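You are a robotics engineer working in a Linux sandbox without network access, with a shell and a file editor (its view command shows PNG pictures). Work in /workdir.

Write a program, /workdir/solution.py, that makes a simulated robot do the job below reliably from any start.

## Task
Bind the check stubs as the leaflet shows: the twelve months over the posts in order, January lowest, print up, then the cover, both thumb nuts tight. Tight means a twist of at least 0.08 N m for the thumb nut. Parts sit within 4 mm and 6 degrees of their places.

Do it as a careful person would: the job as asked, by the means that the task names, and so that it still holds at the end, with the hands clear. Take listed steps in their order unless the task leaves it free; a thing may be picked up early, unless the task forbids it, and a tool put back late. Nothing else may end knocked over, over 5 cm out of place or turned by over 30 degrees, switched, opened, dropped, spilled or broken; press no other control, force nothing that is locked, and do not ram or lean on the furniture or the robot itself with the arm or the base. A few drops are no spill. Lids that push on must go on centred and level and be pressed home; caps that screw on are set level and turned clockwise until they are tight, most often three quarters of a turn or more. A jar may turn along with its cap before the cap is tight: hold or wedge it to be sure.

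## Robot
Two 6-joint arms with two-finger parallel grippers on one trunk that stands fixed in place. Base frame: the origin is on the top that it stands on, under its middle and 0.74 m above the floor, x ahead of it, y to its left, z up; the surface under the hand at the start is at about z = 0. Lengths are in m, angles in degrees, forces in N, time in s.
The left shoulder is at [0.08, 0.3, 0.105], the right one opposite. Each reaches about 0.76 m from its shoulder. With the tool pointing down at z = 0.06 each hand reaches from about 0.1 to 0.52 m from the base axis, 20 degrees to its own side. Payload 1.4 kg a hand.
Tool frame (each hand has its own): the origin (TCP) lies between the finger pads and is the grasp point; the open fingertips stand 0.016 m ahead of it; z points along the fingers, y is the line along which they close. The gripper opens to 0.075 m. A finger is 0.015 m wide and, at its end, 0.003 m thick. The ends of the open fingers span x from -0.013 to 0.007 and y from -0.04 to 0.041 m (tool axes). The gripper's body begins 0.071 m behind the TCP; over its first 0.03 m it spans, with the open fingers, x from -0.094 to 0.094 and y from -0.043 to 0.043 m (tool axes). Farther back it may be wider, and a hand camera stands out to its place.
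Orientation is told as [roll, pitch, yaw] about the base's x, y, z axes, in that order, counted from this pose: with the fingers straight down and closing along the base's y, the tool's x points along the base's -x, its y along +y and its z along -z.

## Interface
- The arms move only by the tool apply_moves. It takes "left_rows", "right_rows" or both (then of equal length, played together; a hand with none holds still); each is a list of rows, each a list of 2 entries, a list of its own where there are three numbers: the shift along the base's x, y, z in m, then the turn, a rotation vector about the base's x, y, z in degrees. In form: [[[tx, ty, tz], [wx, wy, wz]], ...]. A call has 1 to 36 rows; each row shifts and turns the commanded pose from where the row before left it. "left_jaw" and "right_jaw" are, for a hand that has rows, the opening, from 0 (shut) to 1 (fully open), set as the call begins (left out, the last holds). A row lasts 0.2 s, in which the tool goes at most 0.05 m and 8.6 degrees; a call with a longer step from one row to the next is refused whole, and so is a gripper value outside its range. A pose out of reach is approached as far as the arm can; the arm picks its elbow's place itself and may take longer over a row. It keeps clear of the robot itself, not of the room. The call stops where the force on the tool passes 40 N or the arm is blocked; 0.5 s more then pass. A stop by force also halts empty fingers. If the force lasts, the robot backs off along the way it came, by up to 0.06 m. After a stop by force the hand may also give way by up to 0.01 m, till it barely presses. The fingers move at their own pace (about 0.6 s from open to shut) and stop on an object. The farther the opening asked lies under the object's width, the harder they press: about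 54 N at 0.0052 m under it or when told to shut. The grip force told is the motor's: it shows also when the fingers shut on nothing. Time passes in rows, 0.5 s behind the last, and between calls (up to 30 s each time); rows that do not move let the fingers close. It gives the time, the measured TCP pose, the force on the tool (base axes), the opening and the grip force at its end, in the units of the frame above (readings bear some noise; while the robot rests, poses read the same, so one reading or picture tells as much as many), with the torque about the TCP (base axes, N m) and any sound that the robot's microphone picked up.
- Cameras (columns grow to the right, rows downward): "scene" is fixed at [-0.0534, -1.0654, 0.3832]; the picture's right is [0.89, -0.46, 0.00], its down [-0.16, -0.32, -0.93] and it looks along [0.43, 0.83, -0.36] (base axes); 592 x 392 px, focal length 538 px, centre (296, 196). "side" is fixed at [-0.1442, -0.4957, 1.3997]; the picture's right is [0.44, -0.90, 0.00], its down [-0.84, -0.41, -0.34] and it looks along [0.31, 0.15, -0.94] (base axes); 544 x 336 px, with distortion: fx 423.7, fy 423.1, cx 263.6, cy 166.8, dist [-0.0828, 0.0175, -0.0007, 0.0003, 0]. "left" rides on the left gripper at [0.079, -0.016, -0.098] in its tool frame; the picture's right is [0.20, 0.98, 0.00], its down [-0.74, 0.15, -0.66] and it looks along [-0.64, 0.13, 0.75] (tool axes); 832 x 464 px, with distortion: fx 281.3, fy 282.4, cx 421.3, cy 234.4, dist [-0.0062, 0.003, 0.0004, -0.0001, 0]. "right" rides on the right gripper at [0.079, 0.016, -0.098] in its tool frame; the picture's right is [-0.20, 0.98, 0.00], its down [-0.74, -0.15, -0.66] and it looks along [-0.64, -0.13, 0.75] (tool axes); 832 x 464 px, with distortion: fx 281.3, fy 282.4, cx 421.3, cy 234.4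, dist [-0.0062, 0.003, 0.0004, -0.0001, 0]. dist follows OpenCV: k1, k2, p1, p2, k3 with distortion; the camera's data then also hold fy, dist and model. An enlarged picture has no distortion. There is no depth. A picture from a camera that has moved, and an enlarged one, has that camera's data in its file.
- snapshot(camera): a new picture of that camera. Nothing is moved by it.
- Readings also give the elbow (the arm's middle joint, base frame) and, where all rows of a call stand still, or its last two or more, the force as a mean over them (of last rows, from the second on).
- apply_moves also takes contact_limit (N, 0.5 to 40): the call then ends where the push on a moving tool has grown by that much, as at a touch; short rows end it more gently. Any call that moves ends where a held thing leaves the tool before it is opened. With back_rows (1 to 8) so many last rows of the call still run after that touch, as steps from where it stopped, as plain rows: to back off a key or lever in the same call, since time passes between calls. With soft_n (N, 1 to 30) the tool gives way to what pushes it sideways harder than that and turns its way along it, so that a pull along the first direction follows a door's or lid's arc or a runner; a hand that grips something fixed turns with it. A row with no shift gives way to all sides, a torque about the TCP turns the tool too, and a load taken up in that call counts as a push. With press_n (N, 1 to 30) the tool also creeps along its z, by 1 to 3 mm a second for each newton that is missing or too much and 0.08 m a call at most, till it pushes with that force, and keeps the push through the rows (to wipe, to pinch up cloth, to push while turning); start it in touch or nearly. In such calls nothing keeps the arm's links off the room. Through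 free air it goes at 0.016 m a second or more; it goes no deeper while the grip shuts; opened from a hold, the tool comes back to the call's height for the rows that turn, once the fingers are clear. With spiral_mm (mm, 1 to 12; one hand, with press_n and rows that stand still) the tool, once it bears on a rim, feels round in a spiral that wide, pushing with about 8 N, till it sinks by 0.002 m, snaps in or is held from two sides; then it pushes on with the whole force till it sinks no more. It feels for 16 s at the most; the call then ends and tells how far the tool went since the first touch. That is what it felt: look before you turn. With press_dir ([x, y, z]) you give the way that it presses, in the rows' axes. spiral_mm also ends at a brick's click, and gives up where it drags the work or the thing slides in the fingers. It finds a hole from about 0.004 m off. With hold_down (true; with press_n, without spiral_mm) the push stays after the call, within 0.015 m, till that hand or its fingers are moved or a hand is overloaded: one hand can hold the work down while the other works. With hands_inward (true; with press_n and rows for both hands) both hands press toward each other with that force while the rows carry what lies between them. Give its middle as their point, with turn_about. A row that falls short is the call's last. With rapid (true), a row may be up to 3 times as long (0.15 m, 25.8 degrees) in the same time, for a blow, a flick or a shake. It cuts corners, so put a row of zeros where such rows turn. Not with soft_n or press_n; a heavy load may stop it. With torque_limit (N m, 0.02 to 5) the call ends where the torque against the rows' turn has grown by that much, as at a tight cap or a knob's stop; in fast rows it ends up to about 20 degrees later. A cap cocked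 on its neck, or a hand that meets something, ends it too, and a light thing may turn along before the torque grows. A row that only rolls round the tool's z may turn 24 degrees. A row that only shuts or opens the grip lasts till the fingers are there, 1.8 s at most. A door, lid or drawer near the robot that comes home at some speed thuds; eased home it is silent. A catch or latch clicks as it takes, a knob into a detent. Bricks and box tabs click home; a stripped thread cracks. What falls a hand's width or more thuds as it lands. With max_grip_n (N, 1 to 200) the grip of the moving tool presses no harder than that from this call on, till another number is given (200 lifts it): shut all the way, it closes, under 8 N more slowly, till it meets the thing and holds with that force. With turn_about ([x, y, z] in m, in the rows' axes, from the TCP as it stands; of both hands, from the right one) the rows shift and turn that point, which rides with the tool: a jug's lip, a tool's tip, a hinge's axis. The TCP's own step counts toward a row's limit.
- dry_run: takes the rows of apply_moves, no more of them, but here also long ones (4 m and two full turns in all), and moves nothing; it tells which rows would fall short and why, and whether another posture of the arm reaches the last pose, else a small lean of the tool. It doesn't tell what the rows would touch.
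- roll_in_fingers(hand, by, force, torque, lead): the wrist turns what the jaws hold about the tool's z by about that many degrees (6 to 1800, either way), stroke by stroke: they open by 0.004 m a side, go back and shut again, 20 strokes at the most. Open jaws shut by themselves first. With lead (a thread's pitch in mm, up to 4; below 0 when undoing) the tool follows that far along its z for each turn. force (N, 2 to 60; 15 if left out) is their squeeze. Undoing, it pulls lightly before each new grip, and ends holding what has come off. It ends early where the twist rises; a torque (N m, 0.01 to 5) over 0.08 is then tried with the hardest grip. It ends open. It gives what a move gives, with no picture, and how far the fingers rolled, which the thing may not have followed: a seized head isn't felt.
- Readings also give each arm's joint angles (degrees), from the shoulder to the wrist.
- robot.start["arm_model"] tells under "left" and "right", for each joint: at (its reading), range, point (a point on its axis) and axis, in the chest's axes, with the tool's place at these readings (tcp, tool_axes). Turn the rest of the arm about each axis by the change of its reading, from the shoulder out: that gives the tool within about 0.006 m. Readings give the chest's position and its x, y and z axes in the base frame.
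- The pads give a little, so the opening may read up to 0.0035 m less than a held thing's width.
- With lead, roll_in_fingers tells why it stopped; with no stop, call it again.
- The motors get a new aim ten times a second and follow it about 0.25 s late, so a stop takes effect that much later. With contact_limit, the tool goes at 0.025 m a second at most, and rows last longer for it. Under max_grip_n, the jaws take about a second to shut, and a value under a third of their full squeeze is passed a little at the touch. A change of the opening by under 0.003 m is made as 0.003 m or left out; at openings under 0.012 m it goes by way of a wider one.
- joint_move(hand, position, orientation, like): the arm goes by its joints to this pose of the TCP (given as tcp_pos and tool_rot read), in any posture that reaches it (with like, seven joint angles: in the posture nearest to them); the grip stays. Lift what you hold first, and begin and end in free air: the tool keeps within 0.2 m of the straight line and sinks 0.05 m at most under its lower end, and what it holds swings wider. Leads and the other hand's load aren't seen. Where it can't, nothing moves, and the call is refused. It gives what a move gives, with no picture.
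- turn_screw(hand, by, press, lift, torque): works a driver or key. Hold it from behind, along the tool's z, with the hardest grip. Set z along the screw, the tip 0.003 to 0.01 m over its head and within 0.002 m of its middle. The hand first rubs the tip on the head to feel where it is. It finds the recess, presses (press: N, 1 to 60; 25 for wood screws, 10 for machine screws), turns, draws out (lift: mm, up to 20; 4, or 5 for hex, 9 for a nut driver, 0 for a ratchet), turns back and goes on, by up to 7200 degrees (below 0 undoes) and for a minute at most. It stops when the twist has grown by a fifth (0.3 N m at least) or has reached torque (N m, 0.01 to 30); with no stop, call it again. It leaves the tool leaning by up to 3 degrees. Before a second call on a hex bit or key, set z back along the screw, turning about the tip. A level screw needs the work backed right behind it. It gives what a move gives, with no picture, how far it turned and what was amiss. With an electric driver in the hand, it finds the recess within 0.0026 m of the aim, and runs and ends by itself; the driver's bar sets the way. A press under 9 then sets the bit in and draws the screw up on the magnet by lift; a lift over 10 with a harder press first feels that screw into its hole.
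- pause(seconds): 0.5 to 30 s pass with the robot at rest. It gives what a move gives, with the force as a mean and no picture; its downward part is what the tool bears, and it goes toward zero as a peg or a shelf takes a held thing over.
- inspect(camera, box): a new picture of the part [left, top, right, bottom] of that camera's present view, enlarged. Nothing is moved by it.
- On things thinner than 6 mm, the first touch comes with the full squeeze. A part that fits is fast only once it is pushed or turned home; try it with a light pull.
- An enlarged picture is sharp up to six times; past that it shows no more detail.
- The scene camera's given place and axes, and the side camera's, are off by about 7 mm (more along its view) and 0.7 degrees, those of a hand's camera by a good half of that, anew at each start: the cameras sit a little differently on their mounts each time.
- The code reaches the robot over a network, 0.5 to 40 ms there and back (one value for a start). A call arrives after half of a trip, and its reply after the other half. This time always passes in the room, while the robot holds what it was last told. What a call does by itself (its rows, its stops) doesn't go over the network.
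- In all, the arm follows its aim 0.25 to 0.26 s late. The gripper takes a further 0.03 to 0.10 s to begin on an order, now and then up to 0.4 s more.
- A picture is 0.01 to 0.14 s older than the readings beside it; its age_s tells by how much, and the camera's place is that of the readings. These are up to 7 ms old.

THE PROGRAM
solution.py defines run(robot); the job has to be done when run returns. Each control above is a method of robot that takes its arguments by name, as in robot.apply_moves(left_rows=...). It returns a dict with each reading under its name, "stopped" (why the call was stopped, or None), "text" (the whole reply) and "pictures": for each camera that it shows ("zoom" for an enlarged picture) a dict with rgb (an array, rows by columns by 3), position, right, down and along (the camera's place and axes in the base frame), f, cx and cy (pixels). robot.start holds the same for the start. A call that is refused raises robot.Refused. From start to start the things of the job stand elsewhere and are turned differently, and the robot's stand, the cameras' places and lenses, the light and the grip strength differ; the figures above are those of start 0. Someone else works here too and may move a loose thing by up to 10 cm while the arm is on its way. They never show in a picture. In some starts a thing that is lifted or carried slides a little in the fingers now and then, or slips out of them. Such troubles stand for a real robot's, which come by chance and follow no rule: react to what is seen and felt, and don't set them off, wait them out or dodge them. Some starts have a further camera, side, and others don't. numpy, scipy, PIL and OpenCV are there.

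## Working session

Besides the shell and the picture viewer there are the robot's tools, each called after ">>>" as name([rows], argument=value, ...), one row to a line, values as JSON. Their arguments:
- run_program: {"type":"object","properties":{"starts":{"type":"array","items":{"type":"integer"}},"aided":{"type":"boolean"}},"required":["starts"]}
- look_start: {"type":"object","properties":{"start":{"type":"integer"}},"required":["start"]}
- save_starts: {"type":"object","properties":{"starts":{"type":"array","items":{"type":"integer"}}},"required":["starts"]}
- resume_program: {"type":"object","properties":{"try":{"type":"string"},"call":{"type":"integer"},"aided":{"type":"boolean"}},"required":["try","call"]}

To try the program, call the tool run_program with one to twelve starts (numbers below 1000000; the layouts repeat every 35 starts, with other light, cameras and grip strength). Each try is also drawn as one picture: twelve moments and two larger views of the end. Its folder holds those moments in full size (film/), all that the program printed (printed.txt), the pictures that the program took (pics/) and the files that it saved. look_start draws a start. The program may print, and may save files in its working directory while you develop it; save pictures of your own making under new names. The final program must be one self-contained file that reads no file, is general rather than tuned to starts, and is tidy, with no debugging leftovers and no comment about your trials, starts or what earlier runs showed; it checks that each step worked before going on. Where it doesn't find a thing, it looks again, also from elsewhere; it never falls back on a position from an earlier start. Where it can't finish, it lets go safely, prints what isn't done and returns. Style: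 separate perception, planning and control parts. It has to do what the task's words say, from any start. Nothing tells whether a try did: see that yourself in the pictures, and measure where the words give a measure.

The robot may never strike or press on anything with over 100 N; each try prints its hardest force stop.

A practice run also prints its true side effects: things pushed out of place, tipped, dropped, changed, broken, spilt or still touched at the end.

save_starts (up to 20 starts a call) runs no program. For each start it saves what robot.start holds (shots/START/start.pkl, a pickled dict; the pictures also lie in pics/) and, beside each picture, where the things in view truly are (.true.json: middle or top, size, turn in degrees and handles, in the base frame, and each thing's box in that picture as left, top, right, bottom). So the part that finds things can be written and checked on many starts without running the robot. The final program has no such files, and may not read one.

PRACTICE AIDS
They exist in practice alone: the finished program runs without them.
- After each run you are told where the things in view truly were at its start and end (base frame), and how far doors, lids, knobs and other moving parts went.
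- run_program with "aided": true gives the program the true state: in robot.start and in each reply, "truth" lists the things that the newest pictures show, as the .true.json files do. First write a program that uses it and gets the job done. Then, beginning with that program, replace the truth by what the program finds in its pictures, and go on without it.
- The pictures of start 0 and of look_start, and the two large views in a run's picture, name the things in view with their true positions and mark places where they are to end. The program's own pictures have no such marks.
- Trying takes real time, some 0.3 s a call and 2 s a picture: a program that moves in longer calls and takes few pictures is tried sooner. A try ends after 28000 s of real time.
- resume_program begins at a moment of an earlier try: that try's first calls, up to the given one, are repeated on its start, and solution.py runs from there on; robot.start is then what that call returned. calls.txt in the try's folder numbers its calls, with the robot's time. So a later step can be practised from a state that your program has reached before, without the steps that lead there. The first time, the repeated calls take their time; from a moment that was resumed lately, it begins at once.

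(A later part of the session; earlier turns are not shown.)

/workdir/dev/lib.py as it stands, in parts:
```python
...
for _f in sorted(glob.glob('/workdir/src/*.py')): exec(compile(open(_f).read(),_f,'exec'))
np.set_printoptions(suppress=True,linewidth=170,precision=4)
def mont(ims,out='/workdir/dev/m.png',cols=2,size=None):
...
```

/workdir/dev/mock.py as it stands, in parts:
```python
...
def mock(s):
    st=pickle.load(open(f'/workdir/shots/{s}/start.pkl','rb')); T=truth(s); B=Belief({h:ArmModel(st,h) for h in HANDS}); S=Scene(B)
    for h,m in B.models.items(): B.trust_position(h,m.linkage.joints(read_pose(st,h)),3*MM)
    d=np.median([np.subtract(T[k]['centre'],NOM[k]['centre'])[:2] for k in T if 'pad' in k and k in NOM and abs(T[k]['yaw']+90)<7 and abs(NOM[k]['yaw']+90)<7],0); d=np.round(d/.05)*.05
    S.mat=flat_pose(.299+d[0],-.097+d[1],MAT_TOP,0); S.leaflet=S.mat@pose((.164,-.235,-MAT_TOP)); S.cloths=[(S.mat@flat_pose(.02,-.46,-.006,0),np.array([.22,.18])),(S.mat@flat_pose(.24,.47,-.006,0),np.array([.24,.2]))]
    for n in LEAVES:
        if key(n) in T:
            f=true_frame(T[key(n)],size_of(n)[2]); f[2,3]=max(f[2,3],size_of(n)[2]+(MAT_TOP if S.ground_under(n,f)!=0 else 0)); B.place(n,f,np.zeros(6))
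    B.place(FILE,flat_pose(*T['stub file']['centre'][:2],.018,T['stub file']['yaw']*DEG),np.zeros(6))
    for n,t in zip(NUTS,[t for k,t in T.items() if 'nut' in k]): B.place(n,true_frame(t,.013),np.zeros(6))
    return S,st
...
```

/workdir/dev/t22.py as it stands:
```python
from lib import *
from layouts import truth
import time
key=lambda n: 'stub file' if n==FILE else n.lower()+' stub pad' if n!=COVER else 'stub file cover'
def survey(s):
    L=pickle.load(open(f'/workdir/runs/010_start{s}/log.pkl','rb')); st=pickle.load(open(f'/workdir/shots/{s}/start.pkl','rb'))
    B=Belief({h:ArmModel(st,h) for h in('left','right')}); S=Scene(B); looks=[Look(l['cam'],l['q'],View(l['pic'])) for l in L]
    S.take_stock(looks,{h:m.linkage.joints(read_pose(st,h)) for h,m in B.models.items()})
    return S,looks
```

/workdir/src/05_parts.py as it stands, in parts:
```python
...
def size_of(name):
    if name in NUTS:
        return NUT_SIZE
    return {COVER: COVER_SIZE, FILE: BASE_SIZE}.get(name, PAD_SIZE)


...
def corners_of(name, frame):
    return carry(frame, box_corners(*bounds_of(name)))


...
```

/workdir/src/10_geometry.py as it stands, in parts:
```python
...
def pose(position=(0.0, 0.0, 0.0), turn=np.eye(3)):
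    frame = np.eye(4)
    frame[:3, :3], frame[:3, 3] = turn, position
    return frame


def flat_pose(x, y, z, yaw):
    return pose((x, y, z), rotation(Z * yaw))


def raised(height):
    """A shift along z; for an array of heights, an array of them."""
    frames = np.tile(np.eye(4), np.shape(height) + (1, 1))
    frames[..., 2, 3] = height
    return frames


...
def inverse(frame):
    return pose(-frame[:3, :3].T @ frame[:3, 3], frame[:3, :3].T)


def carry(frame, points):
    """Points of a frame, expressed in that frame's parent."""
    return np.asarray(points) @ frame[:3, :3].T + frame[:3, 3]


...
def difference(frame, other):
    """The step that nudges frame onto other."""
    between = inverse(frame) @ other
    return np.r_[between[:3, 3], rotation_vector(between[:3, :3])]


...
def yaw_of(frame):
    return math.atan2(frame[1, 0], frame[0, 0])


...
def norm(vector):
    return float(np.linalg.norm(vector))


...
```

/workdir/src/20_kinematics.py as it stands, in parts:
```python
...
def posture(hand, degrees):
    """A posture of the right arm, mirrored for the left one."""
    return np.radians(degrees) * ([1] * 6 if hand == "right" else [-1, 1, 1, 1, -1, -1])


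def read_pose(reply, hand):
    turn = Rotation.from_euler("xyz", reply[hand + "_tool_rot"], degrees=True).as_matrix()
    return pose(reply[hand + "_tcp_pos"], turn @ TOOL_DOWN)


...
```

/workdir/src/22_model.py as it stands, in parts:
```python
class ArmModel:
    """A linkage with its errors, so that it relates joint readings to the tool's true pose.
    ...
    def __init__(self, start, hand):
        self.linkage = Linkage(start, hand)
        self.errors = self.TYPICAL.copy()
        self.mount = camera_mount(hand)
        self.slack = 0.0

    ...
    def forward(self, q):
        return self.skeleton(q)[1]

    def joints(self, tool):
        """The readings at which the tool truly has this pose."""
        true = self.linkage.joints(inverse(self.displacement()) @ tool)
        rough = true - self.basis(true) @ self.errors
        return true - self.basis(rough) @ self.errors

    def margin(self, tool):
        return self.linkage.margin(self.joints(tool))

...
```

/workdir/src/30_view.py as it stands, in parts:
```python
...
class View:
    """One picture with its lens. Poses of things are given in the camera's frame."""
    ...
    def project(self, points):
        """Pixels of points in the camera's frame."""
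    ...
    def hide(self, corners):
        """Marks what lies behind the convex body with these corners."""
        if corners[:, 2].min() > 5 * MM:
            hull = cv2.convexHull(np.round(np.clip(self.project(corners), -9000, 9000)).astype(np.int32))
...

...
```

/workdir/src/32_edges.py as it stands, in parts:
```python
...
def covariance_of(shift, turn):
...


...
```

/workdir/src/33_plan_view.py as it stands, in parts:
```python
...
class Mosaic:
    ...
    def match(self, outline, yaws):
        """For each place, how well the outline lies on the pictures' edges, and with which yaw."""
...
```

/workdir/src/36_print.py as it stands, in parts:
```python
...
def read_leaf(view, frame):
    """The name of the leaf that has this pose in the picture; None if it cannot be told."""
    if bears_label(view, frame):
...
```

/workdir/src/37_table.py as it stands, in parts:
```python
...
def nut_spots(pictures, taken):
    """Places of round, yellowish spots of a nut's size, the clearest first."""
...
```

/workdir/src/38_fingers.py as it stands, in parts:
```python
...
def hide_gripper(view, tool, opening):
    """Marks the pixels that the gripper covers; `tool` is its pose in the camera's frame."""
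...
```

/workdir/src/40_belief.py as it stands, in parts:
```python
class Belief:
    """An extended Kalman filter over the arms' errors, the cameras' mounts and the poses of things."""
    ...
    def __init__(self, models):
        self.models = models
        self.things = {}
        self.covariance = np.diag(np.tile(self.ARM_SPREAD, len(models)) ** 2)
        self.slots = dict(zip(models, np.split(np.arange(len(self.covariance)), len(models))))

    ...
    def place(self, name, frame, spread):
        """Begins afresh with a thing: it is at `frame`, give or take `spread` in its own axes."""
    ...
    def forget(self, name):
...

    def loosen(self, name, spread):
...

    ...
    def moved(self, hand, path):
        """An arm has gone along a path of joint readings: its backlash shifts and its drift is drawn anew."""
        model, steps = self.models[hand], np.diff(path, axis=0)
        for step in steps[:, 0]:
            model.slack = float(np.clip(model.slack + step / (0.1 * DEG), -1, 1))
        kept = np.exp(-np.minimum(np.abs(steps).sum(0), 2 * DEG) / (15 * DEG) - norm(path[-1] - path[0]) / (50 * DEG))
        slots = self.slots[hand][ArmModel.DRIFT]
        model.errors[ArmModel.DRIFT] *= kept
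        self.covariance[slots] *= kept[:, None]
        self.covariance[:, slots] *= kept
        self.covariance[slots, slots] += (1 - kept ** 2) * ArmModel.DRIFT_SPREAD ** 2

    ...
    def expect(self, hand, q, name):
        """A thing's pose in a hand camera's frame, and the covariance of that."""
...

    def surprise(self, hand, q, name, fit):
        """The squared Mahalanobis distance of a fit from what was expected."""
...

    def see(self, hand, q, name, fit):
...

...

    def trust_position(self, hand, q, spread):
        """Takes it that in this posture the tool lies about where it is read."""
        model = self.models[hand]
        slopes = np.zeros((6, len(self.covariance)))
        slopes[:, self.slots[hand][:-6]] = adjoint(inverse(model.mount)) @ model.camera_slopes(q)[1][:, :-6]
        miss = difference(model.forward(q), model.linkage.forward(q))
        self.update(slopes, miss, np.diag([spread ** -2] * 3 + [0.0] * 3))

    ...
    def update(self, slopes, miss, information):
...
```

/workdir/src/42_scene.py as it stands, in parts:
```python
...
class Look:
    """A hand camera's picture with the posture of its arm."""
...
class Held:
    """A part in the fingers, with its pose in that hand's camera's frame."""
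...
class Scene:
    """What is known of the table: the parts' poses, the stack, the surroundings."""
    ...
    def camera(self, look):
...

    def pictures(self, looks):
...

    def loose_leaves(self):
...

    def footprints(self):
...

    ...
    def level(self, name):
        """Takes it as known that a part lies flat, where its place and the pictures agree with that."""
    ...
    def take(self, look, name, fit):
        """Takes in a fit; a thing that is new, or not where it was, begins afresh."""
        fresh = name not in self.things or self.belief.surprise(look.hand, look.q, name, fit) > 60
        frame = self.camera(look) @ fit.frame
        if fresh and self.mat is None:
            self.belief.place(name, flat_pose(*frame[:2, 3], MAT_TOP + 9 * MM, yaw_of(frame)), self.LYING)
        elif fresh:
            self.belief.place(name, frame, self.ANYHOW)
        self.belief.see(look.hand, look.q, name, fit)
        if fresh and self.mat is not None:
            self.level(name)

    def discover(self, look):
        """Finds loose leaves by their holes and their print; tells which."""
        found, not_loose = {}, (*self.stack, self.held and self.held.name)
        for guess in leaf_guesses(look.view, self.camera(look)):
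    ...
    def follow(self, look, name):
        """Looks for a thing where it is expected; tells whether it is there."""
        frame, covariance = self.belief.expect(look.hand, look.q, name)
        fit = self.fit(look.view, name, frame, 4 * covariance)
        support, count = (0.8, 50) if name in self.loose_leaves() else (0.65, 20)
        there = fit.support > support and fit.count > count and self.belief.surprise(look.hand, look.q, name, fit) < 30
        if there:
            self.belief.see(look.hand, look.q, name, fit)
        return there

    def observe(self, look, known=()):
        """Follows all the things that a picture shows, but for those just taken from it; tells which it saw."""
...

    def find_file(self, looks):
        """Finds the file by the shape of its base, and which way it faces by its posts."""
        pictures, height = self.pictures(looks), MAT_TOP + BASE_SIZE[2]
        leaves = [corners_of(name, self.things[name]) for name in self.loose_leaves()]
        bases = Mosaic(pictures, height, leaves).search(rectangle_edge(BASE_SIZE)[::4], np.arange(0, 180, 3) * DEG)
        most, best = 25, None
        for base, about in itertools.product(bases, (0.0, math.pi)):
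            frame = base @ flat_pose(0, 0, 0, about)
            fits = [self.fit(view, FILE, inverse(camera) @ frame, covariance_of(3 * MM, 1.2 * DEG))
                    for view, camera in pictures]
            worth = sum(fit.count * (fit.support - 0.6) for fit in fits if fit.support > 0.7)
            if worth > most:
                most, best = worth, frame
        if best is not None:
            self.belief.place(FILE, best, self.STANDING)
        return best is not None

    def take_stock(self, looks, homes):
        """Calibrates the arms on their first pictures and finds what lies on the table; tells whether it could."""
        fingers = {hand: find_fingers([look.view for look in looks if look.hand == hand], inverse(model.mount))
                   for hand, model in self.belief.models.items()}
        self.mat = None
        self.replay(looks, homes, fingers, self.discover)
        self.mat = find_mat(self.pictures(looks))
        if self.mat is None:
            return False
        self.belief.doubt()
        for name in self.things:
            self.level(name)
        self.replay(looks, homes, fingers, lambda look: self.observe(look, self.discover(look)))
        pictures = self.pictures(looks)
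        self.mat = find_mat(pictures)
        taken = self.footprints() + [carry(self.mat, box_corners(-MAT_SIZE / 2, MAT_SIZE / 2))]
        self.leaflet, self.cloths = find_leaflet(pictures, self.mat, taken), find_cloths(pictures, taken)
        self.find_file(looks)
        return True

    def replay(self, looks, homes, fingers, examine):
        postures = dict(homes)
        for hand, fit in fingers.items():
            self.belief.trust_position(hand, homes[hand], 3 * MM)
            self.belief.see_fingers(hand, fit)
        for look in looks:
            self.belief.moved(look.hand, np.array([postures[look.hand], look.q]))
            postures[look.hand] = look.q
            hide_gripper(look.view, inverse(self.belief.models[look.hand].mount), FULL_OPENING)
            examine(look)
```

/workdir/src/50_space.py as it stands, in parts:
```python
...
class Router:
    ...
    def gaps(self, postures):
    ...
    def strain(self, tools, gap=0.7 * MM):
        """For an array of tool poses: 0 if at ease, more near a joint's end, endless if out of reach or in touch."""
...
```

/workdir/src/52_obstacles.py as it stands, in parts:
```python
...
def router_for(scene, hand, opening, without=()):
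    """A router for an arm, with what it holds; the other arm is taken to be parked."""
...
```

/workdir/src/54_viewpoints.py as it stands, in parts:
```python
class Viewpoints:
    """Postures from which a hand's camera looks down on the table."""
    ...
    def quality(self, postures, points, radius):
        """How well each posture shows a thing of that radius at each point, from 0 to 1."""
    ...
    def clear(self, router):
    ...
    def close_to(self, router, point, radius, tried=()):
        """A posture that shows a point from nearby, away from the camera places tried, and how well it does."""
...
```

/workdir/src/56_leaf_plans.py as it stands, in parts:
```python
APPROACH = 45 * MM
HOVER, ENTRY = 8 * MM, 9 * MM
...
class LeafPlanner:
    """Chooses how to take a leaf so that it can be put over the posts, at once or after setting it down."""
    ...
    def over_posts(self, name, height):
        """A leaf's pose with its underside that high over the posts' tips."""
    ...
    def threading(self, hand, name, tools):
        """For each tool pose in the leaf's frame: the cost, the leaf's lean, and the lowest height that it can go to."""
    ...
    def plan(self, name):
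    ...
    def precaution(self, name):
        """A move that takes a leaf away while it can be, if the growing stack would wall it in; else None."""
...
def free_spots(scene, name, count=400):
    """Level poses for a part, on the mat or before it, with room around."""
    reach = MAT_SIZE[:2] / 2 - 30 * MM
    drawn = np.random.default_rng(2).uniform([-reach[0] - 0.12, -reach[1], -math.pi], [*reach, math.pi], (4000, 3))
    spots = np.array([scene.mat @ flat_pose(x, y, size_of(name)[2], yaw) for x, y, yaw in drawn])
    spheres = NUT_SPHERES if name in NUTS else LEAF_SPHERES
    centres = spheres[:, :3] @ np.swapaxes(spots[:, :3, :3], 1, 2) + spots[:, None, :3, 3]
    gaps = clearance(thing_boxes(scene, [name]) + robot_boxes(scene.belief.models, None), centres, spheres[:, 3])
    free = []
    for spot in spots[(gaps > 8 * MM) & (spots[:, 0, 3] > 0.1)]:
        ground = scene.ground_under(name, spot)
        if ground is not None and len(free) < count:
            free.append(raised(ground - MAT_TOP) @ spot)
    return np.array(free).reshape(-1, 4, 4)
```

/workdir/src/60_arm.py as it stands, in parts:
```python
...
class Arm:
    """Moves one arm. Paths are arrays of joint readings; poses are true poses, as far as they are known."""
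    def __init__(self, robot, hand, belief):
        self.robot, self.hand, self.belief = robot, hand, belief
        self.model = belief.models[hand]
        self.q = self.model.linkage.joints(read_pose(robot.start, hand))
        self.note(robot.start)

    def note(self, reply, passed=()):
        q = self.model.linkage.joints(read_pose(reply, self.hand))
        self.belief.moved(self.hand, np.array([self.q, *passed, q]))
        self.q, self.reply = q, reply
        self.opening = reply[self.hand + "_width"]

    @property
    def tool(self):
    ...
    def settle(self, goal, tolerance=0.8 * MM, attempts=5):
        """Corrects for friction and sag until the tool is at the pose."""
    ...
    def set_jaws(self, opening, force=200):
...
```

```bash
cd /workdir; python3 - <<'E'
def sub(f,a,b):
    s=open(f).read(); assert a in s,(f,a); open(f,'w').write(s.replace(a,b))
sub('src/56_leaf_plans.py','(gaps > 8 * MM)','(gaps > 12 * MM)')
f='src/40_belief.py'
sub(f,'''        self.things = {}
''','''        self.things = {}
        self.postures = {}
''')
sub(f,'''        model, steps = self.models[hand], np.diff(path, axis=0)
''','''        path = np.array([self.postures.get(hand, path[0]), *path])
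        model, steps, self.postures[hand] = self.models[hand], np.diff(path, axis=0), path[-1]
''')
sub(f,'''    def trust_position(self, hand, q, spread):
        """Takes it that in this posture the tool lies about where it is read."""
        model = self.models[hand]
''','''    def trust_home(self, hand, spread):
        """Takes it that in its home posture the tool lies about where it is read."""
        model = self.models[hand]
        q = model.home
''')
sub('src/22_model.py','''        self.errors = self.TYPICAL.copy()
''','''        self.home = self.linkage.joints(read_pose(start, hand))
        self.errors = self.TYPICAL.copy()
''')
f='src/42_scene.py'
sub(f,'looks, homes, fingers','looks, fingers'); sub(f,'looks, homes','looks')
sub(f,'''        postures = dict(homes)
''','')
sub(f,'trust_position(hand, homes[hand], 3 * MM)','trust_home(hand, 3 * MM)')
sub(f,'''np.array([postures[look.hand], look.q]))
            postures[look.hand] = look.q
''','''[look.q])
''')
sub(f,'''        if fresh and self.mat is not None:
            self.level(name)
''','''        if fresh and self.mat is not None:
            self.level(name)
        for other in self.loose_leaves():
            if other != name and norm(self.things[other][:3, 3] - frame[:3, 3]) < 7 * MM:
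                self.belief.forget(other)
''')
sub(f,'''    def find_file(self''','''    def track_held(self, look):
        """Measures how the held part lies in the fingers; tells whether it could."""
        for shift, turn in ((1.5 * MM, np.array([1.5, 3, 1.5]) * DEG), (7 * MM, np.array([4, 12, 3]) * DEG)):
            fit = self.fit(look.view, self.held.name, self.held.frame, covariance_of(shift, turn))
            if fit.support > 0.8 and fit.count > 40:
                trace("held", fit.support, fit.count, difference(self.held.frame, fit.frame) / MMDEG)
                self.held.frame = fit.frame
                return True
            trace("held not fitted", fit.support, fit.count)
        return False

    def find_on_posts(self, look, name, height=0.0):
        """Looks for a leaf on the posts, about that high over its seat; gives its fit or None."""
        frame = inverse(self.camera(look)) @ self.seat(name) @ raised(height)
        fit = self.fit(look.view, name, frame, covariance_of(np.array([1.5, 1.5, 3]) * MM, np.array([4, 2, 1.5]) * DEG))
        trace("on posts", height, fit.support, fit.count, difference(frame, fit.frame) / MMDEG, read_leaf(look.view, fit.frame))
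        return fit if fit.support > 0.7 and fit.count > 60 and read_leaf(look.view, fit.frame) == name else None

    def put_on_stack(self, look, name, fit):
        for under in self.stack[-1:]:
            self.belief.forget(under)
        self.stack.append(name)
        self.belief.place(name, self.camera(look) @ fit.frame, self.ANYHOW)
        self.belief.see(look.hand, look.q, name, fit)

    def find_file(self''')
sub(f,'''        if there:
            self.belief.see''','''        if name == FILE or name in NUTS: trace("follow", name, there, fit.support, fit.count, difference(frame, fit.frame) / MMDEG, self.belief.surprise(look.hand, look.q, name, fit))
        if there:
            self.belief.see''')
f='src/60_arm.py'
sub(f,'''        self.q = self.model.linkage.joints(read_pose(robot.start, hand))
''','')
sub(f,'''        q = self.model.linkage.joints(read_pose(reply, self.hand))
        self.belief.moved(self.hand, np.array([self.q, *passed, q]))
        self.q, self.reply = q, reply
        self.opening = reply[self.hand + "_width"]
''','''        self.q = self.model.linkage.joints(read_pose(reply, self.hand))
        self.reply, self.opening = reply, reply[self.hand + "_width"]
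        self.belief.moved(self.hand, [*passed, self.q])
''')
sub('dev/t22.py',"S.take_stock(looks,{h:m.linkage.joints(read_pose(st,h)) for h,m in B.models.items()})","S.take_stock(looks)")
sub('dev/mock.py',"B.trust_position(h,m.linkage.joints(read_pose(st,h)),3*MM)","B.trust_home(h,3*MM)")
sub('dev/lib.py',"np.set_printoptions","MMDEG=np.array([MM]*3+[DEG]*3)\ndef trace(*a): pass\nnp.set_printoptions")
E
cat > src/62_worker.py <<'E'
class Setback(Exception):
    """A step has not worked out."""


class Worker:
    """The skills that all steps share: looking, searching, travelling, taking up and setting down.

    One arm works at a time, while the other is parked.
    """
    LIFTED = (0, 15, 55, 80, 0, 0)
    CONTACT = 14.0
    SQUEEZE = 20.0

    def __init__(self, robot):
        self.robot = robot
        self.belief = Belief({hand: ArmModel(robot.start, hand) for hand in HANDS})
        self.scene = Scene(self.belief)
        self.arms = {hand: Arm(robot, hand, self.belief) for hand in HANDS}
        self.viewpoints = {hand: Viewpoints(self.arms[hand].model, robot.start["pictures"][hand]) for hand in HANDS}
        self.arm = self.arms[HANDS[0]]
        self.last_seen = {}

    # ---- travelling

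    def router(self, hand=None):
        arm = self.arms[hand] if hand else self.arm
        return router_for(self.scene, arm.hand, arm.opening)

    def use(self, hand):
        if hand != self.arm.hand:
            self.park()
            self.arm = self.arms[hand]
        return self.arm

    def park(self):
        self.travel(posture(self.arm.hand, PARKED))

    def travel(self, goal):
        """Takes the working arm to a posture, round all that is in the way."""
        route = self.router().route(self.arm.q, goal) if self.arm.model.linkage.margin(goal) > 0 else None
        if route is None:
            raise Setback("no way found for the arm")
        arrived = self.arm.follow(route)
        self.check_hold()
        if not arrived:
            raise Setback("the arm was stopped on its way")

    def ease_to(self, tool):
        """Goes straight towards a pose until the tool meets something; tells whether it got there."""
        arrived = self.arm.line(tool, contact_limit=self.CONTACT)
        self.check_hold()
        return arrived

    # ---- looking

    def picture(self, point=None, width=0.0):
        """A picture of the working hand's camera; with a point, enlarged to show that width around it."""
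        arm, lens = self.arm, self.viewpoints[self.arm.hand].lens
        if point is None:
            picture = self.robot.snapshot(camera=arm.hand)["pictures"][arm.hand]
        else:
            local, size = carry(inverse(arm.camera), point), np.array([lens.width, lens.height])
            half = size / 2 * np.clip(width / local[2] * lens.focal[1] / lens.height, 1 / 6, 1)
            middle = np.clip(lens.project(local), half, size - half)
            box = np.round(np.r_[middle - half, middle + half]).astype(int).tolist()
            picture = self.robot.inspect(camera=arm.hand, box=box)["pictures"]["zoom"]
        view = View(picture)
        hide_gripper(view, inverse(arm.model.mount), arm.opening)
        return Look(arm.hand, arm.q, view)

    def look(self, discover=False):
        """Takes a picture and takes in all that it shows; gives it with the names of the things seen."""
        look, held = self.picture(), self.scene.held
        if held:
            if not self.scene.track_held(look):
                raise Setback(f"cannot see how {held.name} lies in the fingers")
            look.view.hide(corners_of(held.name, held.frame))
        seen = self.scene.observe(look, self.scene.discover(look) if discover else ())
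        trace("saw", *sorted(name[:3] for name in seen))
        return look, seen

    def sweep(self, count):
        """Goes with either hand in turn through postures that show the table, and pauses at each."""
        for hand in sorted(HANDS, key=lambda hand: hand != self.arm.hand):
            for goal in list(self.viewpoints[hand].sweep(self.router(hand), count)):
                self.use(hand)
                self.travel(goal)
                yield

    def look_around(self, point, radius, count):
        """Goes to so many different postures that show a point from nearby, and pauses at each."""
        tried = []
        for _ in range(count):
            options = {hand: self.viewpoints[hand].close_to(self.router(hand), point, radius, tried) for hand in HANDS}
            hand = max(HANDS, key=lambda hand: options[hand][1] * (1.5 if hand == self.arm.hand else 1))
            self.use(hand)
            self.travel(options[hand][0])
            tried.append(self.arm.camera[:3, 3])
            yield

    def survey(self):
        for hand, arm in self.arms.items():
            arm.follow([posture(hand, self.LIFTED), posture(hand, PARKED)])
        for count in (5, 9):
            looks = [self.picture() for _ in self.sweep(count)]
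            if self.scene.take_stock(looks) and FILE in self.scene.things:
                return looks
        raise Setback("the file was not found")

    def search_leaf(self, name):
        places = [self.last_seen[name]] if name in self.last_seen else []
        for _ in itertools.chain(*(self.look_around(place, 0.1, 2) for place in places), self.sweep(9)):
            if name in self.look(discover=True)[1]:
                return
        raise Setback(f"{name} was not found")

    def lose(self, name, place):
        self.belief.forget(name)
        self.last_seen[name] = np.r_[place[:2], MAT_TOP + size_of(name)[2]]

    # ---- handling

    def tool_for(self, frame):
        """The tool's pose that brings the held part to a pose."""
        return frame @ inverse(self.arm.model.mount @ self.scene.held.frame)

    def held_pose(self):
        return self.arm.camera @ self.scene.held.frame

    def check_hold(self):
        held = self.scene.held
        if held and abs(self.arm.opening - size_of(held.name)[1] + 1 * MM) > 5 * MM:
            self.lose(held.name, self.held_pose()[:3, 3])
            self.scene.held = None
            raise Setback(f"{held.name} is not in the fingers")

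    def confirm(self, name, discover=False):
        """Makes sure that a leaf lies where it is thought to, and that its print names no other."""
        was = self.scene.things[name]
        look, seen = self.look(discover)
        if name not in seen or read_leaf(look.view, self.belief.expect(look.hand, look.q, name)[0]) not in (name, None):
            self.lose(name, was[:3, 3])
            raise Setback(f"{name} is not where it was")
        step = difference(was, self.scene.things[name])
        if norm(step[:3]) > 8 * MM or norm(step[3:]) > 5 * DEG:
            raise Setback(f"{name} has moved")

    def pick(self, name, grip, confirm):
        """Takes a part up. `confirm` looks for it, more widely if told so, and raises a setback if it has moved."""
        def above(height):
            return raised(height) @ self.scene.things[name] @ grip.tool

        arm = self.use(grip.hand)
        arm.set_jaws(grip.opening)
        self.travel(arm.model.joints(above(APPROACH)))
        confirm(name, True)
        start = arm.tool
        try:
            self.ease_to(above(size_of(name)[2] + 4 * MM))
            confirm(name)
            arm.settle(above(size_of(name)[2] + 3 * MM), 1.2 * MM, 2)
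            self.ease_to(above(0))
            if arm.miss(above(0)) > 5 * MM:
                raise Setback(f"the fingers did not get down beside {name}")
            arm.settle(above(0), 1.0 * MM, 3)
            self.close_on(name)
        finally:
            arm.line(raised(start[2, 3] - arm.tool[2, 3]) @ arm.tool)
        self.check_hold()

    def close_on(self, name):
        opening = self.arm.opening
        self.arm.set_jaws(0, self.SQUEEZE)
        self.scene.held = Held(name, inverse(self.arm.camera) @ self.scene.things[name])
        try:
            self.check_hold()
        except Setback:
            self.arm.set_jaws(opening)
            raise
        self.belief.forget(name)

    def let_go(self, room):
        """Opens the fingers by that much on either side; gives the part's name and where it was let go."""
        name, frame = self.scene.held.name, self.held_pose()
        self.scene.held = None
        self.arm.set_jaws(size_of(name)[1] + 2 * room)
        return name, frame

    def set_down(self, spot, look):
        """Lays the held part down at a pose. `look` measures how it lies in the fingers."""
        self.travel(self.arm.model.joints(self.tool_for(raised(APPROACH) @ spot)))
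        look()
        self.arm.line(self.tool_for(raised(8 * MM) @ spot))
        self.ease_to(self.tool_for(raised(0.5 * MM) @ spot))
        name, frame = self.let_go(4 * MM)
        self.belief.place(name, flat_pose(*frame[:2, 3], spot[2, 3], yaw_of(frame)), Scene.STANDING * [1, 1, 4, 8, 8, 1])
        self.arm.line(raised(APPROACH) @ self.arm.tool)
E
cat > src/64_binder.py <<'E'
class Binder:
    """Puts the leaves over the posts."""
    STANDOFFS = (-42 * MM, -30 * MM, 72 * MM, 0.0)
    JOSTLED = np.r_[0.6 * MM, 0.6 * MM, 0.0, 0.0, 0.0, 0.4 * DEG]

    def __init__(self, worker):
        self.worker, self.scene = worker, worker.scene
        self.planner = LeafPlanner(self.scene)

    def step(self, name):
        """Does the next thing that brings a leaf nearer to its seat."""
        if name not in self.scene.things:
            return self.worker.search_leaf(name)
        for later in self.scene.loose_leaves():
            move = later != name and self.planner.precaution(later)
            if move:
                return self.carry_out(later, move)
        return self.carry_out(name, self.planner.plan(name))

    def carry_out(self, name, move):
        if move.grip is None:
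            self.worker.lose(name, self.scene.things[name][:3, 3])
            raise Setback(f"no grip found for {name}")
        trace("MOVE", name, move.cost, move.grip.hand, move.grip.tool[:3, 2], move.grip.tool[:3, 3] / MM, move.grip.opening, move.spot is not None and move.spot[:3, 3])
        self.planner.failed.append((name, move.grip))
        self.worker.pick(name, move.grip, self.worker.confirm)
        self.worker.look()
        if move.spot is None:
            self.thread(name)
        else:
            self.worker.set_down(move.spot, self.worker.look)
        self.planner.failed.pop()

    def way_down(self, name):
        """With the leaf as it now lies in the fingers: its lean over the posts and the lowest height to go to."""
        grip = self.worker.tool_for(np.eye(4))
        (cost,), (lean,), (lowest,) = self.planner.threading(self.worker.arm.hand, name, grip[None])
        if np.isinf(cost):
            raise Setback(f"{name} cannot be brought over the posts as it is held")
        return lean, lowest

    def thread(self, name):
        worker, arm = self.worker, self.worker.arm
        self.sight_posts(name)
        for _ in range(3):
            if self.enter(name):
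                break
        else:
            raise Setback(f"{name} did not go over the posts")
        entry = arm.tool
        try:
            worker.ease_to(worker.tool_for(self.planner.over_posts(name, self.lowest)))
            trace("released at", (inverse(self.scene.seat(name)) @ worker.held_pose())[:3, 3] / MM)
            worker.let_go(LeafPlanner.SIDE_ROOMS[0])
        finally:
            worker.belief.loosen(FILE, self.JOSTLED)
            arm.line(entry)
        look = worker.picture()
        arm.line(raised(HOVER + ENTRY) @ entry)
        self.check_seat(name, look)

    def sight_posts(self, name):
        """Holds the leaf beside the posts, where the camera sees both of them."""
        worker, lean = self.worker, self.way_down(name)[0]
        tools = np.array([worker.tool_for(self.planner.over_posts(name, HOVER + 4 * MM) @ pose(Y * aside) @ lean)
                          for aside in self.STANDOFFS] + [worker.tool_for(self.planner.over_posts(name, HOVER) @ lean)])
        worker.travel(worker.arm.model.joints(tools[np.isfinite(worker.router().strain(tools, 3 * MM)).argmax()]))
        if FILE not in worker.look()[1]:
            worker.belief.loosen(FILE, 8 * self.JOSTLED)
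            if FILE not in worker.look()[1]:
                raise Setback("the file is not where it was")

    def enter(self, name):
        """Brings the leaf's holes over the posts' tips and a little way down; tells whether both went in."""
        def tool_at(height):
            return worker.tool_for(self.planner.over_posts(name, height) @ lean)

        worker, arm, lean = self.worker, self.worker.arm, self.way_down(name)[0]
        arm.line(tool_at(HOVER))
        arm.settle(tool_at(HOVER), 1.5 * MM, 2)
        worker.look()
        lean, self.lowest = self.way_down(name)
        arm.line(tool_at(3 * MM))
        arm.settle(tool_at(3 * MM), 0.8 * MM, 4)
        trace("over the tips", difference(self.planner.over_posts(name, 3 * MM) @ lean, worker.held_pose()) / MMDEG)
        worker.ease_to(tool_at(-ENTRY))
        self.scene.track_held(worker.picture())
        holes = carry(inverse(self.scene.things[FILE]) @ worker.held_pose(), HOLES - Z * size_of(name)[2])
        trace("holes", (holes - HOLES - Z * POST_HEIGHT) / MM)
        if holes[:, 2].max() < POST_HEIGHT - 4 * MM:
            return True
        worker.belief.loosen(FILE, 2 * self.JOSTLED)
        arm.line(raised(POST_HEIGHT + HOVER - holes[:, 2].min()) @ arm.tool)
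        return False

    def check_seat(self, name, first):
        """Makes sure that the leaf has gone down onto the stack."""
        seat = self.scene.seat(name)
        later = (self.worker.picture() for _ in self.worker.look_around(seat[:3, 3], 65 * MM, 3))
        for look in itertools.chain([first], later):
            fit = self.scene.find_on_posts(look, name)
            miss = fit and difference(seat, self.scene.camera(look) @ fit.frame)
            if fit and norm(miss[:3]) < 4 * MM and norm(miss[3:]) < 4 * DEG:
                return self.scene.put_on_stack(look, name, fit)
        raise Setback(f"{name} is not seen on the stack")
E
cat > src/80_job.py <<'E'
class Job:
    """The steps of the leaflet in their order, each tried again after a setback."""
    ATTEMPTS = 10

    def __init__(self, robot):
        self.worker = Worker(robot)
        self.scene = self.worker.scene
        self.binder = Binder(self.worker)

    def do(self):
        if FILE not in self.scene.things:
            looks = self.worker.survey()
            for name, spot in zip(NUTS, nut_spots(self.scene.pictures(looks), self.scene.footprints())):
                self.worker.belief.place(name, pose(spot + Z * 4 * MM), Scene.STANDING)
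                for _ in self.worker.look_around(spot, 25 * MM, 2):
                    self.worker.look(True)
                    self.worker.picture(spot, 50 * MM)
        for name in LEAVES:
            self.persist(lambda: name in self.scene.stack, lambda: self.binder.step(name))

    def persist(self, done, step):
        for _ in range(self.ATTEMPTS):
            if done():
                return
            trace("CHECKPOINT", self)
            try:
                step()
            except Setback as setback:
                trace("SETBACK", setback)
                if self.scene.held:
                    raise
        raise Setback("too many attempts")


def run(robot):
    job = Job(robot)
    job.do()
    job.worker.park()
E
cat > dev/devrun.py <<'E'
# appended to development builds only
import pickle, os, sys, traceback, time
MMDEG = np.array([MM] * 3 + [DEG] * 3)
np.set_printoptions(suppress=True, linewidth=200, precision=2)
_D = dict(calls=0, pics=0, job=None, log=open('trace.txt', 'w'), t0=time.time())
def _fmt(a):
    if isinstance(a, (float, np.floating)): return '%.3g' % a
    return str(a).replace('\n', '')
def trace(*a):
    if a[0] == 'CHECKPOINT':
        job = a[1]; w = job.worker
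        pickle.dump(dict(belief=_state(w.belief), scene={k: v for k, v in vars(w.scene).items() if k not in ('belief', 'things', 'held')}, hand=w.arm.hand, last=w.last_seen), open('state_%d.pkl' % _D['calls'], 'wb'))
        a = ('CHECKPOINT', 'call', _D['calls'], 'stack', len(w.scene.stack), 'real %d s' % (time.time() - _D['t0']))
    line = ' '.join(map(_fmt, a)); _D['log'].write(line + '\n'); _D['log'].flush()
    if a[0] in ('SETBACK', 'NOTE'): print('call', _D['calls'], line)
def _state(B): return dict(things=dict(B.things), slots=B.slots, covariance=B.covariance, postures=B.postures, models={h: (m.errors, m.mount, m.slack, m.home) for h, m in B.models.items()})
def _load(job, S):
    w = job.worker; B = w.belief; b = S['belief']; B.things.update(b['things']); B.slots, B.covariance, B.postures = b['slots'], b['covariance'], b['postures']
    for h, m in B.models.items(): m.errors, m.mount, m.slack, m.home = b['models'][h]
    vars(w.scene).update(S['scene']); w.arm = w.arms[S['hand']]; w.last_seen = S['last']
class Spy:
    def __init__(s, robot): s.r = robot; s.start = robot.start; s.Refused = robot.Refused
    def __getattr__(s, name):
        def call(**k):
            _D['calls'] += 1; r = getattr(s.r, name)(**k); w = _D['job'].worker
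            if name in ('snapshot', 'inspect'):
                p = dict(list(r['pictures'].values())[0]); p['rgb'] = cv2.imencode('.jpg', p['rgb'], [cv2.IMWRITE_JPEG_QUALITY, 98, cv2.IMWRITE_JPEG_SAMPLING_FACTOR, cv2.IMWRITE_JPEG_SAMPLING_FACTOR_444])[1]; held = w.scene.held
                pickle.dump(dict(pic=p, hand=w.arm.hand, q=w.arm.q, opening=w.arm.opening, camera=w.arm.camera, mount=w.arm.model.mount, things=dict(w.scene.things), stack=list(w.scene.stack), held=held and (held.name, held.frame), truth=r.get('truth'), mat=w.scene.mat), open('look_%04d.pkl' % _D['calls'], 'wb'))
                trace('#%d' % _D['calls'], name, *k.values())
            elif name != 'dry_run':
                h = 'left' if 'left_rows' in k or k.get('hand') == 'left' else 'right'
                extra = [l[:200] for l in r.get('text', '').split('\n') if any(x in l for x in ('out of reach', 'sound', 'heard', 'thud'))]
                trace('#%d' % _D['calls'], h[0], name[:5], len(k.get(h + '_rows', [])), {a: b for a, b in k.items() if 'rows' not in a} or '', 't', int(r['clock']), np.round(np.array(r[h + '_tcp_pos']) / MM, 1), 'F', r[h + '_wrist_force'], 'T', r[h + '_torque'], 'w %.1f' % (r[h + '_width'] / MM), r[h + '_grasp_force'], ('STOP ' + r['stopped']) if r.get('stopped') else '', extra or '')
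            return r
        return call
def dev_job(robot):
    spy = Spy(robot)
    if RESUME:
        run_, call = RESUME; first = pickle.load(open('/workdir/runs/%s/start.pkl' % run_, 'rb')); spy.start = dict(first, **{k: v for k, v in robot.start.items() if k not in ('pictures', 'arm_model')})
        now = spy.start; spy.start = first; job = _D['job'] = Job(spy)
        for arm in job.worker.arms.values(): arm.note(now if arm.hand + '_tcp_pos' in robot.start else first)
        _load(job, pickle.load(open('/workdir/runs/%s/state_%d.pkl' % (run_, call), 'rb'))); _D['calls'] = call
    else: first = robot.start; job = _D['job'] = Job(spy)
    pickle.dump(first, open('start.pkl', 'wb'))
    return job
def run(robot):
    job = dev_job(robot)
    try: EXPERIMENT(job)
    except Exception: print(traceback.format_exc()[-900:]); trace(traceback.format_exc())
    print('calls', _D['calls'], 'real %d s' % (time.time() - _D['t0']), 'stack', len(job.scene.stack))
def EXPERIMENT(job): job.do(); job.worker.park()
E
cat > build.py <<'E'
"""build.py [final | dev [RUN CALL] [experiment.py]]"""
import glob, re, sys
parts = [open(f).read().strip('\n') for f in sorted(glob.glob('/workdir/src/*.py'))]
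text = '\n\n\n'.join(parts) + '\n'
args = sys.argv[1:]
if args[0] == 'final':
    text = ''.join(line for line in text.splitlines(True) if not re.match(r'\s*(if .*: )?trace\(', line))
    assert 'trace(' not in text
else:
    extra = [a for a in args[1:] if a.endswith('.py')]; rest = [a for a in args[1:] if not a.endswith('.py')]
    text += '\nRESUME = %r\n' % ((rest[0], int(rest[1])) if rest else None,) + open('/workdir/dev/devrun.py').read() + ''.join(open(e).read() for e in extra)
compile(text, 'solution.py', 'exec')
open('/workdir/solution.py', 'w').write(text)
print(len(text.splitlines()), 'lines')
E
cd dev; cat > t30.py <<'E'
from mock import *
for s in range(35):
    S,st=mock(s); out=[]
    for h in HANDS:
        m=S.belief.models[h]; R=router_for(S,h,.075); P=np.vstack([np.linspace(m.home,posture(h,Worker.LIFTED),20),np.linspace(posture(h,Worker.LIFTED),posture(h,PARKED),20)]); g=R.gaps(P); out.append((round(g[0]/MM),round(g.min()/MM)))
    if min(o[1] for o in out)<25: print(s,out)
S,st=mock(3); S.things.clear(); S.mat=None
for h in HANDS:
    t=time.time(); V=Viewpoints(S.belief.models[h],st['pictures'][h]); R=router_for(S,h,.075); P=list(V.sweep(R,5)); print(len(V.postures),len(V.clear(R)),time.time()-t); q0=posture(h,PARKED)
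    for q in P: r=R.route(q0,q); q0=q; print((q/DEG).round(),(V.model.forward(q)@V.model.mount)[:3,3].round(2),r and len(r))
    Q=V.quality(np.array(P),V.AREA,.055).max(0).reshape(-1,13); print('\n'.join(''.join('%d'%min(9,v*10) for v in row[::-1]) for row in Q.T[::-1]))
E
python3 t30.py
```

```text
5 [(26, 26), (24, 24)]
11 [(26, 26), (23, 23)]
15 [(26, 26), (24, 24)]
17 [(26, 26), (23, 23)]
23 [(26, 26), (24, 24)]
31 [(26, 26), (24, 24)]
2613 654 0.6545298099517822
[-38.   4.  88.  64.  33. -99.] [ 0.25 -0.02  0.37] 1
[ 54. -15.  91.  82.  23. -79.] [0.29 0.38 0.39] 1
[  -2.  -15.   96.   66.    9. -107.] [0.35 0.17 0.38] 1
[  5.  -8. 105.  67.  42. -96.] [0.34 0.19 0.37] 1
[ 69.  -9.  88.  76.  27. -44.] [0.23 0.42 0.36] 1
0124500007899908760003200000000000
2355674679999909870005420000000000
3676889789999999980000542000000000
5789999990999999987000753000000000
7899999990099999997009864000000000
7999999999009999999999970000000000
8999900999999999989999970000000000
3579990999999999986999900000000000
3569999999999999875999900000000000
0409999999888998759999000000000000
0099990888767879999999000000000000
0099990076556799999990000000000000
0089900054445678898870000000000000
2560 644 0.559844970703125
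[-56. -35. 121.  82. -41.  79.] [ 0.24 -0.31  0.36] 1
[ 60.  21.  63.  60. -17.  86.] [0.15 0.13 0.35] 1
[-91. -19. 107.  76. -33.  63.] [ 0.19 -0.45  0.35] 1
[  8.   2.  94.  78. -42.  65.] [ 0.29 -0.13  0.35] 1
[-51.  17.  61.  80. -30.  66.] [ 0.37 -0.46  0.38] 1
0000000000000135000000006654999876
0000000000122357000000088879999987
0000000000355668000090999999999998
0000000000678579900999999999990006
0000001357899089999999999999990997
0000002578990099999999999999999999
0000014689990009999999900999999999
0000005799990009999999900999999990
0000000099999999999999909999990990
0000000000999999999999999999870099
0000000000009999999999999999665099
0000000000000099009999989990043399
0000000000000000007888009990000000
```

```bash
cd /workdir; python3 build.py dev
```

```text
2113 lines
```

>>> run_program(starts=[3], aided=true)

```text
start 3: the program ran to its end; ended at 675 s after 496 calls; force stops 0; side effects: none; picture: runs/011_start3/film.png
truly, at the start (base frame, m): stub file middle [0.269, -0.097, 0.081], turned -89.0 degrees; january stub pad middle [0.306, -0.379, 0.011], turned -87.0 degrees; february stub pad middle [0.176, -0.246, 0.011], turned -119.0 degrees; march stub pad middle [0.398, -0.241, 0.011], turned -89.0 degrees; april stub pad middle [0.295, 0.051, 0.011], turned -85.0 degrees; may stub pad middle [0.147, 0.195, 0.011], turned 104.0 degrees; june stub pad middle [0.436, 0.054, 0.011], turned 92.0 degrees; july stub pad middle [0.185, -0.386, 0.011], turned 51.0 degrees; august stub pad middle [0.401, -0.377, 0.011], turned -89.0 degrees; september stub pad middle [0.303, -0.243, 0.011], turned -85.0 degrees; october stub pad middle [0.19, 0.06, 0.011], turned 1.0 degrees; november stub pad middle [0.387, 0.189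, 0.011], turned -87.0 degrees; december stub pad middle [0.292, 0.187, 0.011], turned -92.0 degrees; stub file cover middle [0.394, -0.094, 0.01], turned -91.0 degrees; thumb nut middle [0.197, -0.128, 0.013], turned -76.0 degrees; thumb nut middle [0.145, -0.019, 0.01], turned -29.0 degrees
truly, at the end (base frame, m): stub file middle [0.269, -0.097, 0.081], turned -89.0 degrees; january stub pad middle [0.269, -0.097, 0.023], turned -89.0 degrees; february stub pad middle [0.268, -0.096, 0.033], turned -89.0 degrees; march stub pad middle [0.269, -0.097, 0.043], turned -88.0 degrees; april stub pad middle [0.269, -0.097, 0.053], turned -88.0 degrees; may stub pad middle [0.269, -0.098, 0.063], turned -88.0 degrees; june stub pad middle [0.268, -0.097, 0.072], turned -88.0 degrees; july stub pad middle [0.269, -0.098, 0.082], turned -88.0 degrees; august stub pad middle [0.268, -0.098, 0.092], turned -88.0 degrees; september stub pad middle [0.269, -0.097, 0.102], turned -88.0 degrees; october stub pad middle [0.268, -0.097, 0.112], turned -88.0 degrees; november stub pad middle [0.27, -0.098, 0.122], turned -89.0 degrees; december stub pad middle [0.268, -0.096, 0.132], turned -88.0 degrees; stub file cover middle [0.27, -0.096, 0.141], turned -89.0 degrees; thumb nut middle [0.197, -0.128, 0.013], turned -76.0 degrees; thumb nut middle [0.145, -0.019, 0.01], turned -29.0 degrees
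call 83 SETBACK the fingers did not get down beside FEBRUARY
call 148 SETBACK APRIL is not where it was
call 188 SETBACK the fingers did not get down beside MAY
call 198 SETBACK the fingers did not get down beside MAY
call 326 SETBACK AUGUST is not in the fingers
calls 496 real 848 s stack 13
```

```bash
cd /workdir/runs/011_start3; du -sh .; awk '/^#4[0-9] /,/^#84 /' trace.txt | cut -c1-230 | head -90
```

```text
120M	.
#40 snapshot right
follow FILE False 0.877 64 [-0.48 -1.87 -0.4   0.11  0.02 -0.05] 35.3
saw AUG JAN JUL SEP
#41 r apply 1  t 96 [ 305.3 -368.1   38.6] F [0.0, -0.8, -0.4] T [0.0, 0.02, -0.03] w 64.9 0.1  
#42 r apply 3 {'contact_limit': 14.0} t 97 [ 305.6 -368.    26. ] F [0.2, -0.3, 0.2] T [0.01, 0.01, 0.04] w 64.9 0.1  
#43 r apply 1 {'right_jaw': 0.0, 'max_grip_n': 20.0} t 99 [ 305.7 -368.    25.2] F [1.5, -0.7, 0.5] T [0.06, 0.04, -0.02] w 51.5 15.1  
#44 r apply 5  t 101 [ 303.6 -367.3   67.6] F [-0.1, -0.6, -1.0] T [0.0, -0.05, 0.01] w 51.5 17.1  
#45 snapshot right
held 0.956 151 [-0.17  0.56  0.4   0.02 -0.09 -0.06]
follow FILE True 0.709 105 [ 0.15 -0.19 -0.12  0.27 -0.06  0.21] 1.01
saw AUG FIL JUL MAR SEP
#46 r apply 14  t 104 [225.  -85.  189.9] F [1.0, 0.6, 0.3] T [-0.04, -0.01, -0.02] w 51.5 16.9  
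#47 snapshot right
held 0.975 154 [-0.07  0.06 -0.12 -0.11  0.2   0.04]
follow FILE True 0.795 101 [-0.32  0.18  0.47  0.21 -0.04  0.53] 13.3
saw FIL JUN OCT
#48 r apply 5  t 106 [265.4 -80.1 183.5] F [-1.3, -1.0, -1.6] T [0.0, -0.06, -0.02] w 51.5 17  
#49 r apply 1  t 107 [267.9 -81.4 182.6] F [-0.5, -0.5, -0.5] T [0.02, -0.01, -0.01] w 51.5 17.4  
#50 snapshot right
held 0.956 151 [ 0.01 -0.01 -0.02  0.13 -0.06 -0.04]
follow FILE False 0.644 29 [-0.22  0.42 -0.06  0.26 -0.06 -0.03] 2.71
saw DEC JUN MAY OCT
#51 r apply 2  t 108 [267.1 -81.7 176.6] F [0.3, 0.3, 0.5] T [0.02, -0.03, -0.01] w 51.5 17.3  
#52 r apply 1  t 108 [266.3 -81.4 176.4] F [-2.5, -2.2, -2.4] T [-0.02, -0.01, 0.05] w 51.5 17.4  
#53 r apply 1  t 109 [267.2 -81.8 177.6] F [-2.7, -1.1, -2.5] T [0.03, -0.01, -0.01] w 51.5 16.9  
over the tips [-0.19  0.12  0.04  0.03  0.01  0.32]
#54 r apply 3 {'contact_limit': 14.0} t 110 [266.5 -82.6 166.6] F [-0.1, 0.3, 0.9] T [0.02, -0.01, -0.01] w 51.5 17.2  
#55 snapshot right
held 0.937 148 [-0.02  0.02 -0.05  0.18  0.12 -0.09]
holes [[ 0.48 -0.33 -7.83] [ 0.48 -0.58 -8.13]]
#56 r apply 6 {'contact_limit': 14.0} t 114 [266.2 -82.5 102. ] F [-1.1, -1.0, -0.1] T [0.0, 0.01, -0.02] w 51.5 17.3  
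released at [ 0.41  0.31 64.29]
#57 r apply 1 {'right_jaw': 0.8666666666666667, 'max_grip_n': 200} t 115 [266.1 -82.4 101.6] F [0.0, -0.7, 0.5] T [-0.03, -0.01, 0.03] w 65.3 0  
#58 r apply 6  t 117 [266.2 -82.1 165.5] F [-1.5, -1.6, -2.1] T [0.02, -0.02, 0.03] w 65.3 0  
#59 snapshot right
#60 r apply 3  t 118 [265.6 -82.5 183.3] F [-1.7, -1.2, -2.1] T [0.02, -0.02, 0.03] w 65.3 0.1  
on posts 0 0.906 106 [-0.33  0.32 -0.23  0.23  0.06 -0.17] None
#61 r apply 14  t 122 [291.3  34.1  76.3] F [-0.6, -3.8, -0.8] T [0.06, 0.02, -0.01] w 65.3 0.1  
#62 snapshot right
on posts 0 0.884 130 [ 1.75 -0.02  0.71  0.27 -0.28 -0.09] None
#63 r apply 36  t 131 [ 321.9 -169.5  107.3] F [2.1, -0.4, 0.3] T [-0.08, 0.0, 0.06] w 65.3 0.1  
#64 r apply 4  t 132 [ 325.9 -182.   105.5] F [0.6, -0.2, 0.1] T [-0.01, 0.03, 0.03] w 65.3 0  
#65 snapshot right
on posts 0 0.919 171 [ 0.82 -0.37  0.22  0.45  0.16 -0.3 ] JANUARY
CHECKPOINT call 65 stack 1 real 131 s
#66 r apply 10  t 136 [ 254.7 -334.5  231.4] F [0.2, -0.1, 1.2] T [0.03, 0.02, -0.03] w 65.3 0.1  
#67 snapshot right
follow FILE False 0.814 240 [-2.52  1.01 -3.45  0.72  0.19  0.13] 52.5
saw AUG JAN JUL MAR OCT SEP
#68 r apply 15  t 140 [300.4  71.8 226.8] F [0.0, -1.0, -0.3] T [-0.01, 0.01, 0.02] w 65.3 0.1  
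#69 snapshot right
follow FILE False 1 12 [ 0.97 -1.77  0.15  0.    0.01  0.03] 6.79
saw APR DEC JUN MAY NOV OCT
#70 r apply 21  t 145 [ 182.4 -510.5  234.9] F [0.8, 0.3, 0.3] T [0.01, 0.02, 0.0] w 65.3 0  
#71 snapshot right
follow FILE False 0 0 [0. 0. 0. 0. 0. 0.] 0
saw JUL
#72 r apply 13  t 148 [ 334.7 -177.1  260.9] F [-1.8, 1.5, -1.8] T [0.02, -0.02, -0.03] w 65.3 0.2  
#73 snapshot right
follow FILE True 0.789 276 [ 2.41 -1.26 -0.17 -0.11  0.55 -0.27] 21.1
saw APR COV FEB FIL JAN JUN MAR NOV OCT
CHECKPOINT call 73 stack 1 real 147 s
MOVE FEBRUARY 0.743 left [ 0.57  0.   -0.82] [-20.88   0.     9.22] 0.065 False
#74 r apply 16  t 153 [ 307.1 -413.5  299.7] F [1.1, 1.4, -1.0] T [0.0, -0.04, -0.05] w 65.3 0.1  
#75 l apply 1 {'left_jaw': 0.8666666666666667, 'max_grip_n': 200} t 154 [307.8 416.  300.6] F [-0.2, 1.5, -0.3] T [0.02, -0.01, -0.03] w 64.9 0.1  
#76 l apply 28  t 160 [ 194.3 -224.3   74.4] F [1.2, -3.0, 2.3] T [0.06, 0.03, -0.02] w 64.9 0  
#77 snapshot left
follow FILE False 0 0 [0. 0. 0. 0. 0. 0.] 0
saw AUG FEB JUL SEP
#78 l apply 4 {'contact_limit': 14.0} t 163 [ 199.  -226.8   42.5] F [0.7, -0.1, 0.5] T [0.01, 0.01, -0.01] w 64.9 0  
#79 snapshot left
follow FILE False 0 0 [0. 0. 0. 0. 0. 0.] 0
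saw AUG FEB JUL SEP
#80 l apply 2  t 164 [ 197.4 -224.2   30.4] F [0.9, -2.3, -0.1] T [-0.01, 0.01, 0.02] w 64.9 0.1  
#81 l apply 2  t 165 [ 198.2 -224.9   37.7] F [-0.6, 0.2, -1.4] T [0.01, 0.02, 0.01] w 64.9 0.1  
#82 l apply 2 {'contact_limit': 14.0} t 166 [ 196.7 -227.8   32.8] F [0.3, -2.6, 1.7] T [0.05, 0.03, -0.01] w 64.9 0.1  
#83 l apply 5  t 167 [ 198.1 -226.3   71.5] F [0.3, -0.8, -0.3] T [-0.05, 0.01, -0.01] w 64.9 0  
SETBACK the fingers did not get down beside FEBRUARY
CHECKPOINT call 83 stack 1 real 161 s
MOVE FEBRUARY 2.22 left [ 0.5   0.   -0.87] [-34.     0.     9.61] 0.065 False
#84 l apply 1 {'left_jaw': 0.8666666666666667, 'max_grip_n': 200} t 168 [ 198.1 -226.3   71.5] F [0.1, 0.5, -0.3] T [-0.02, -0.01, 0.03] w 64.9 0.2  
```

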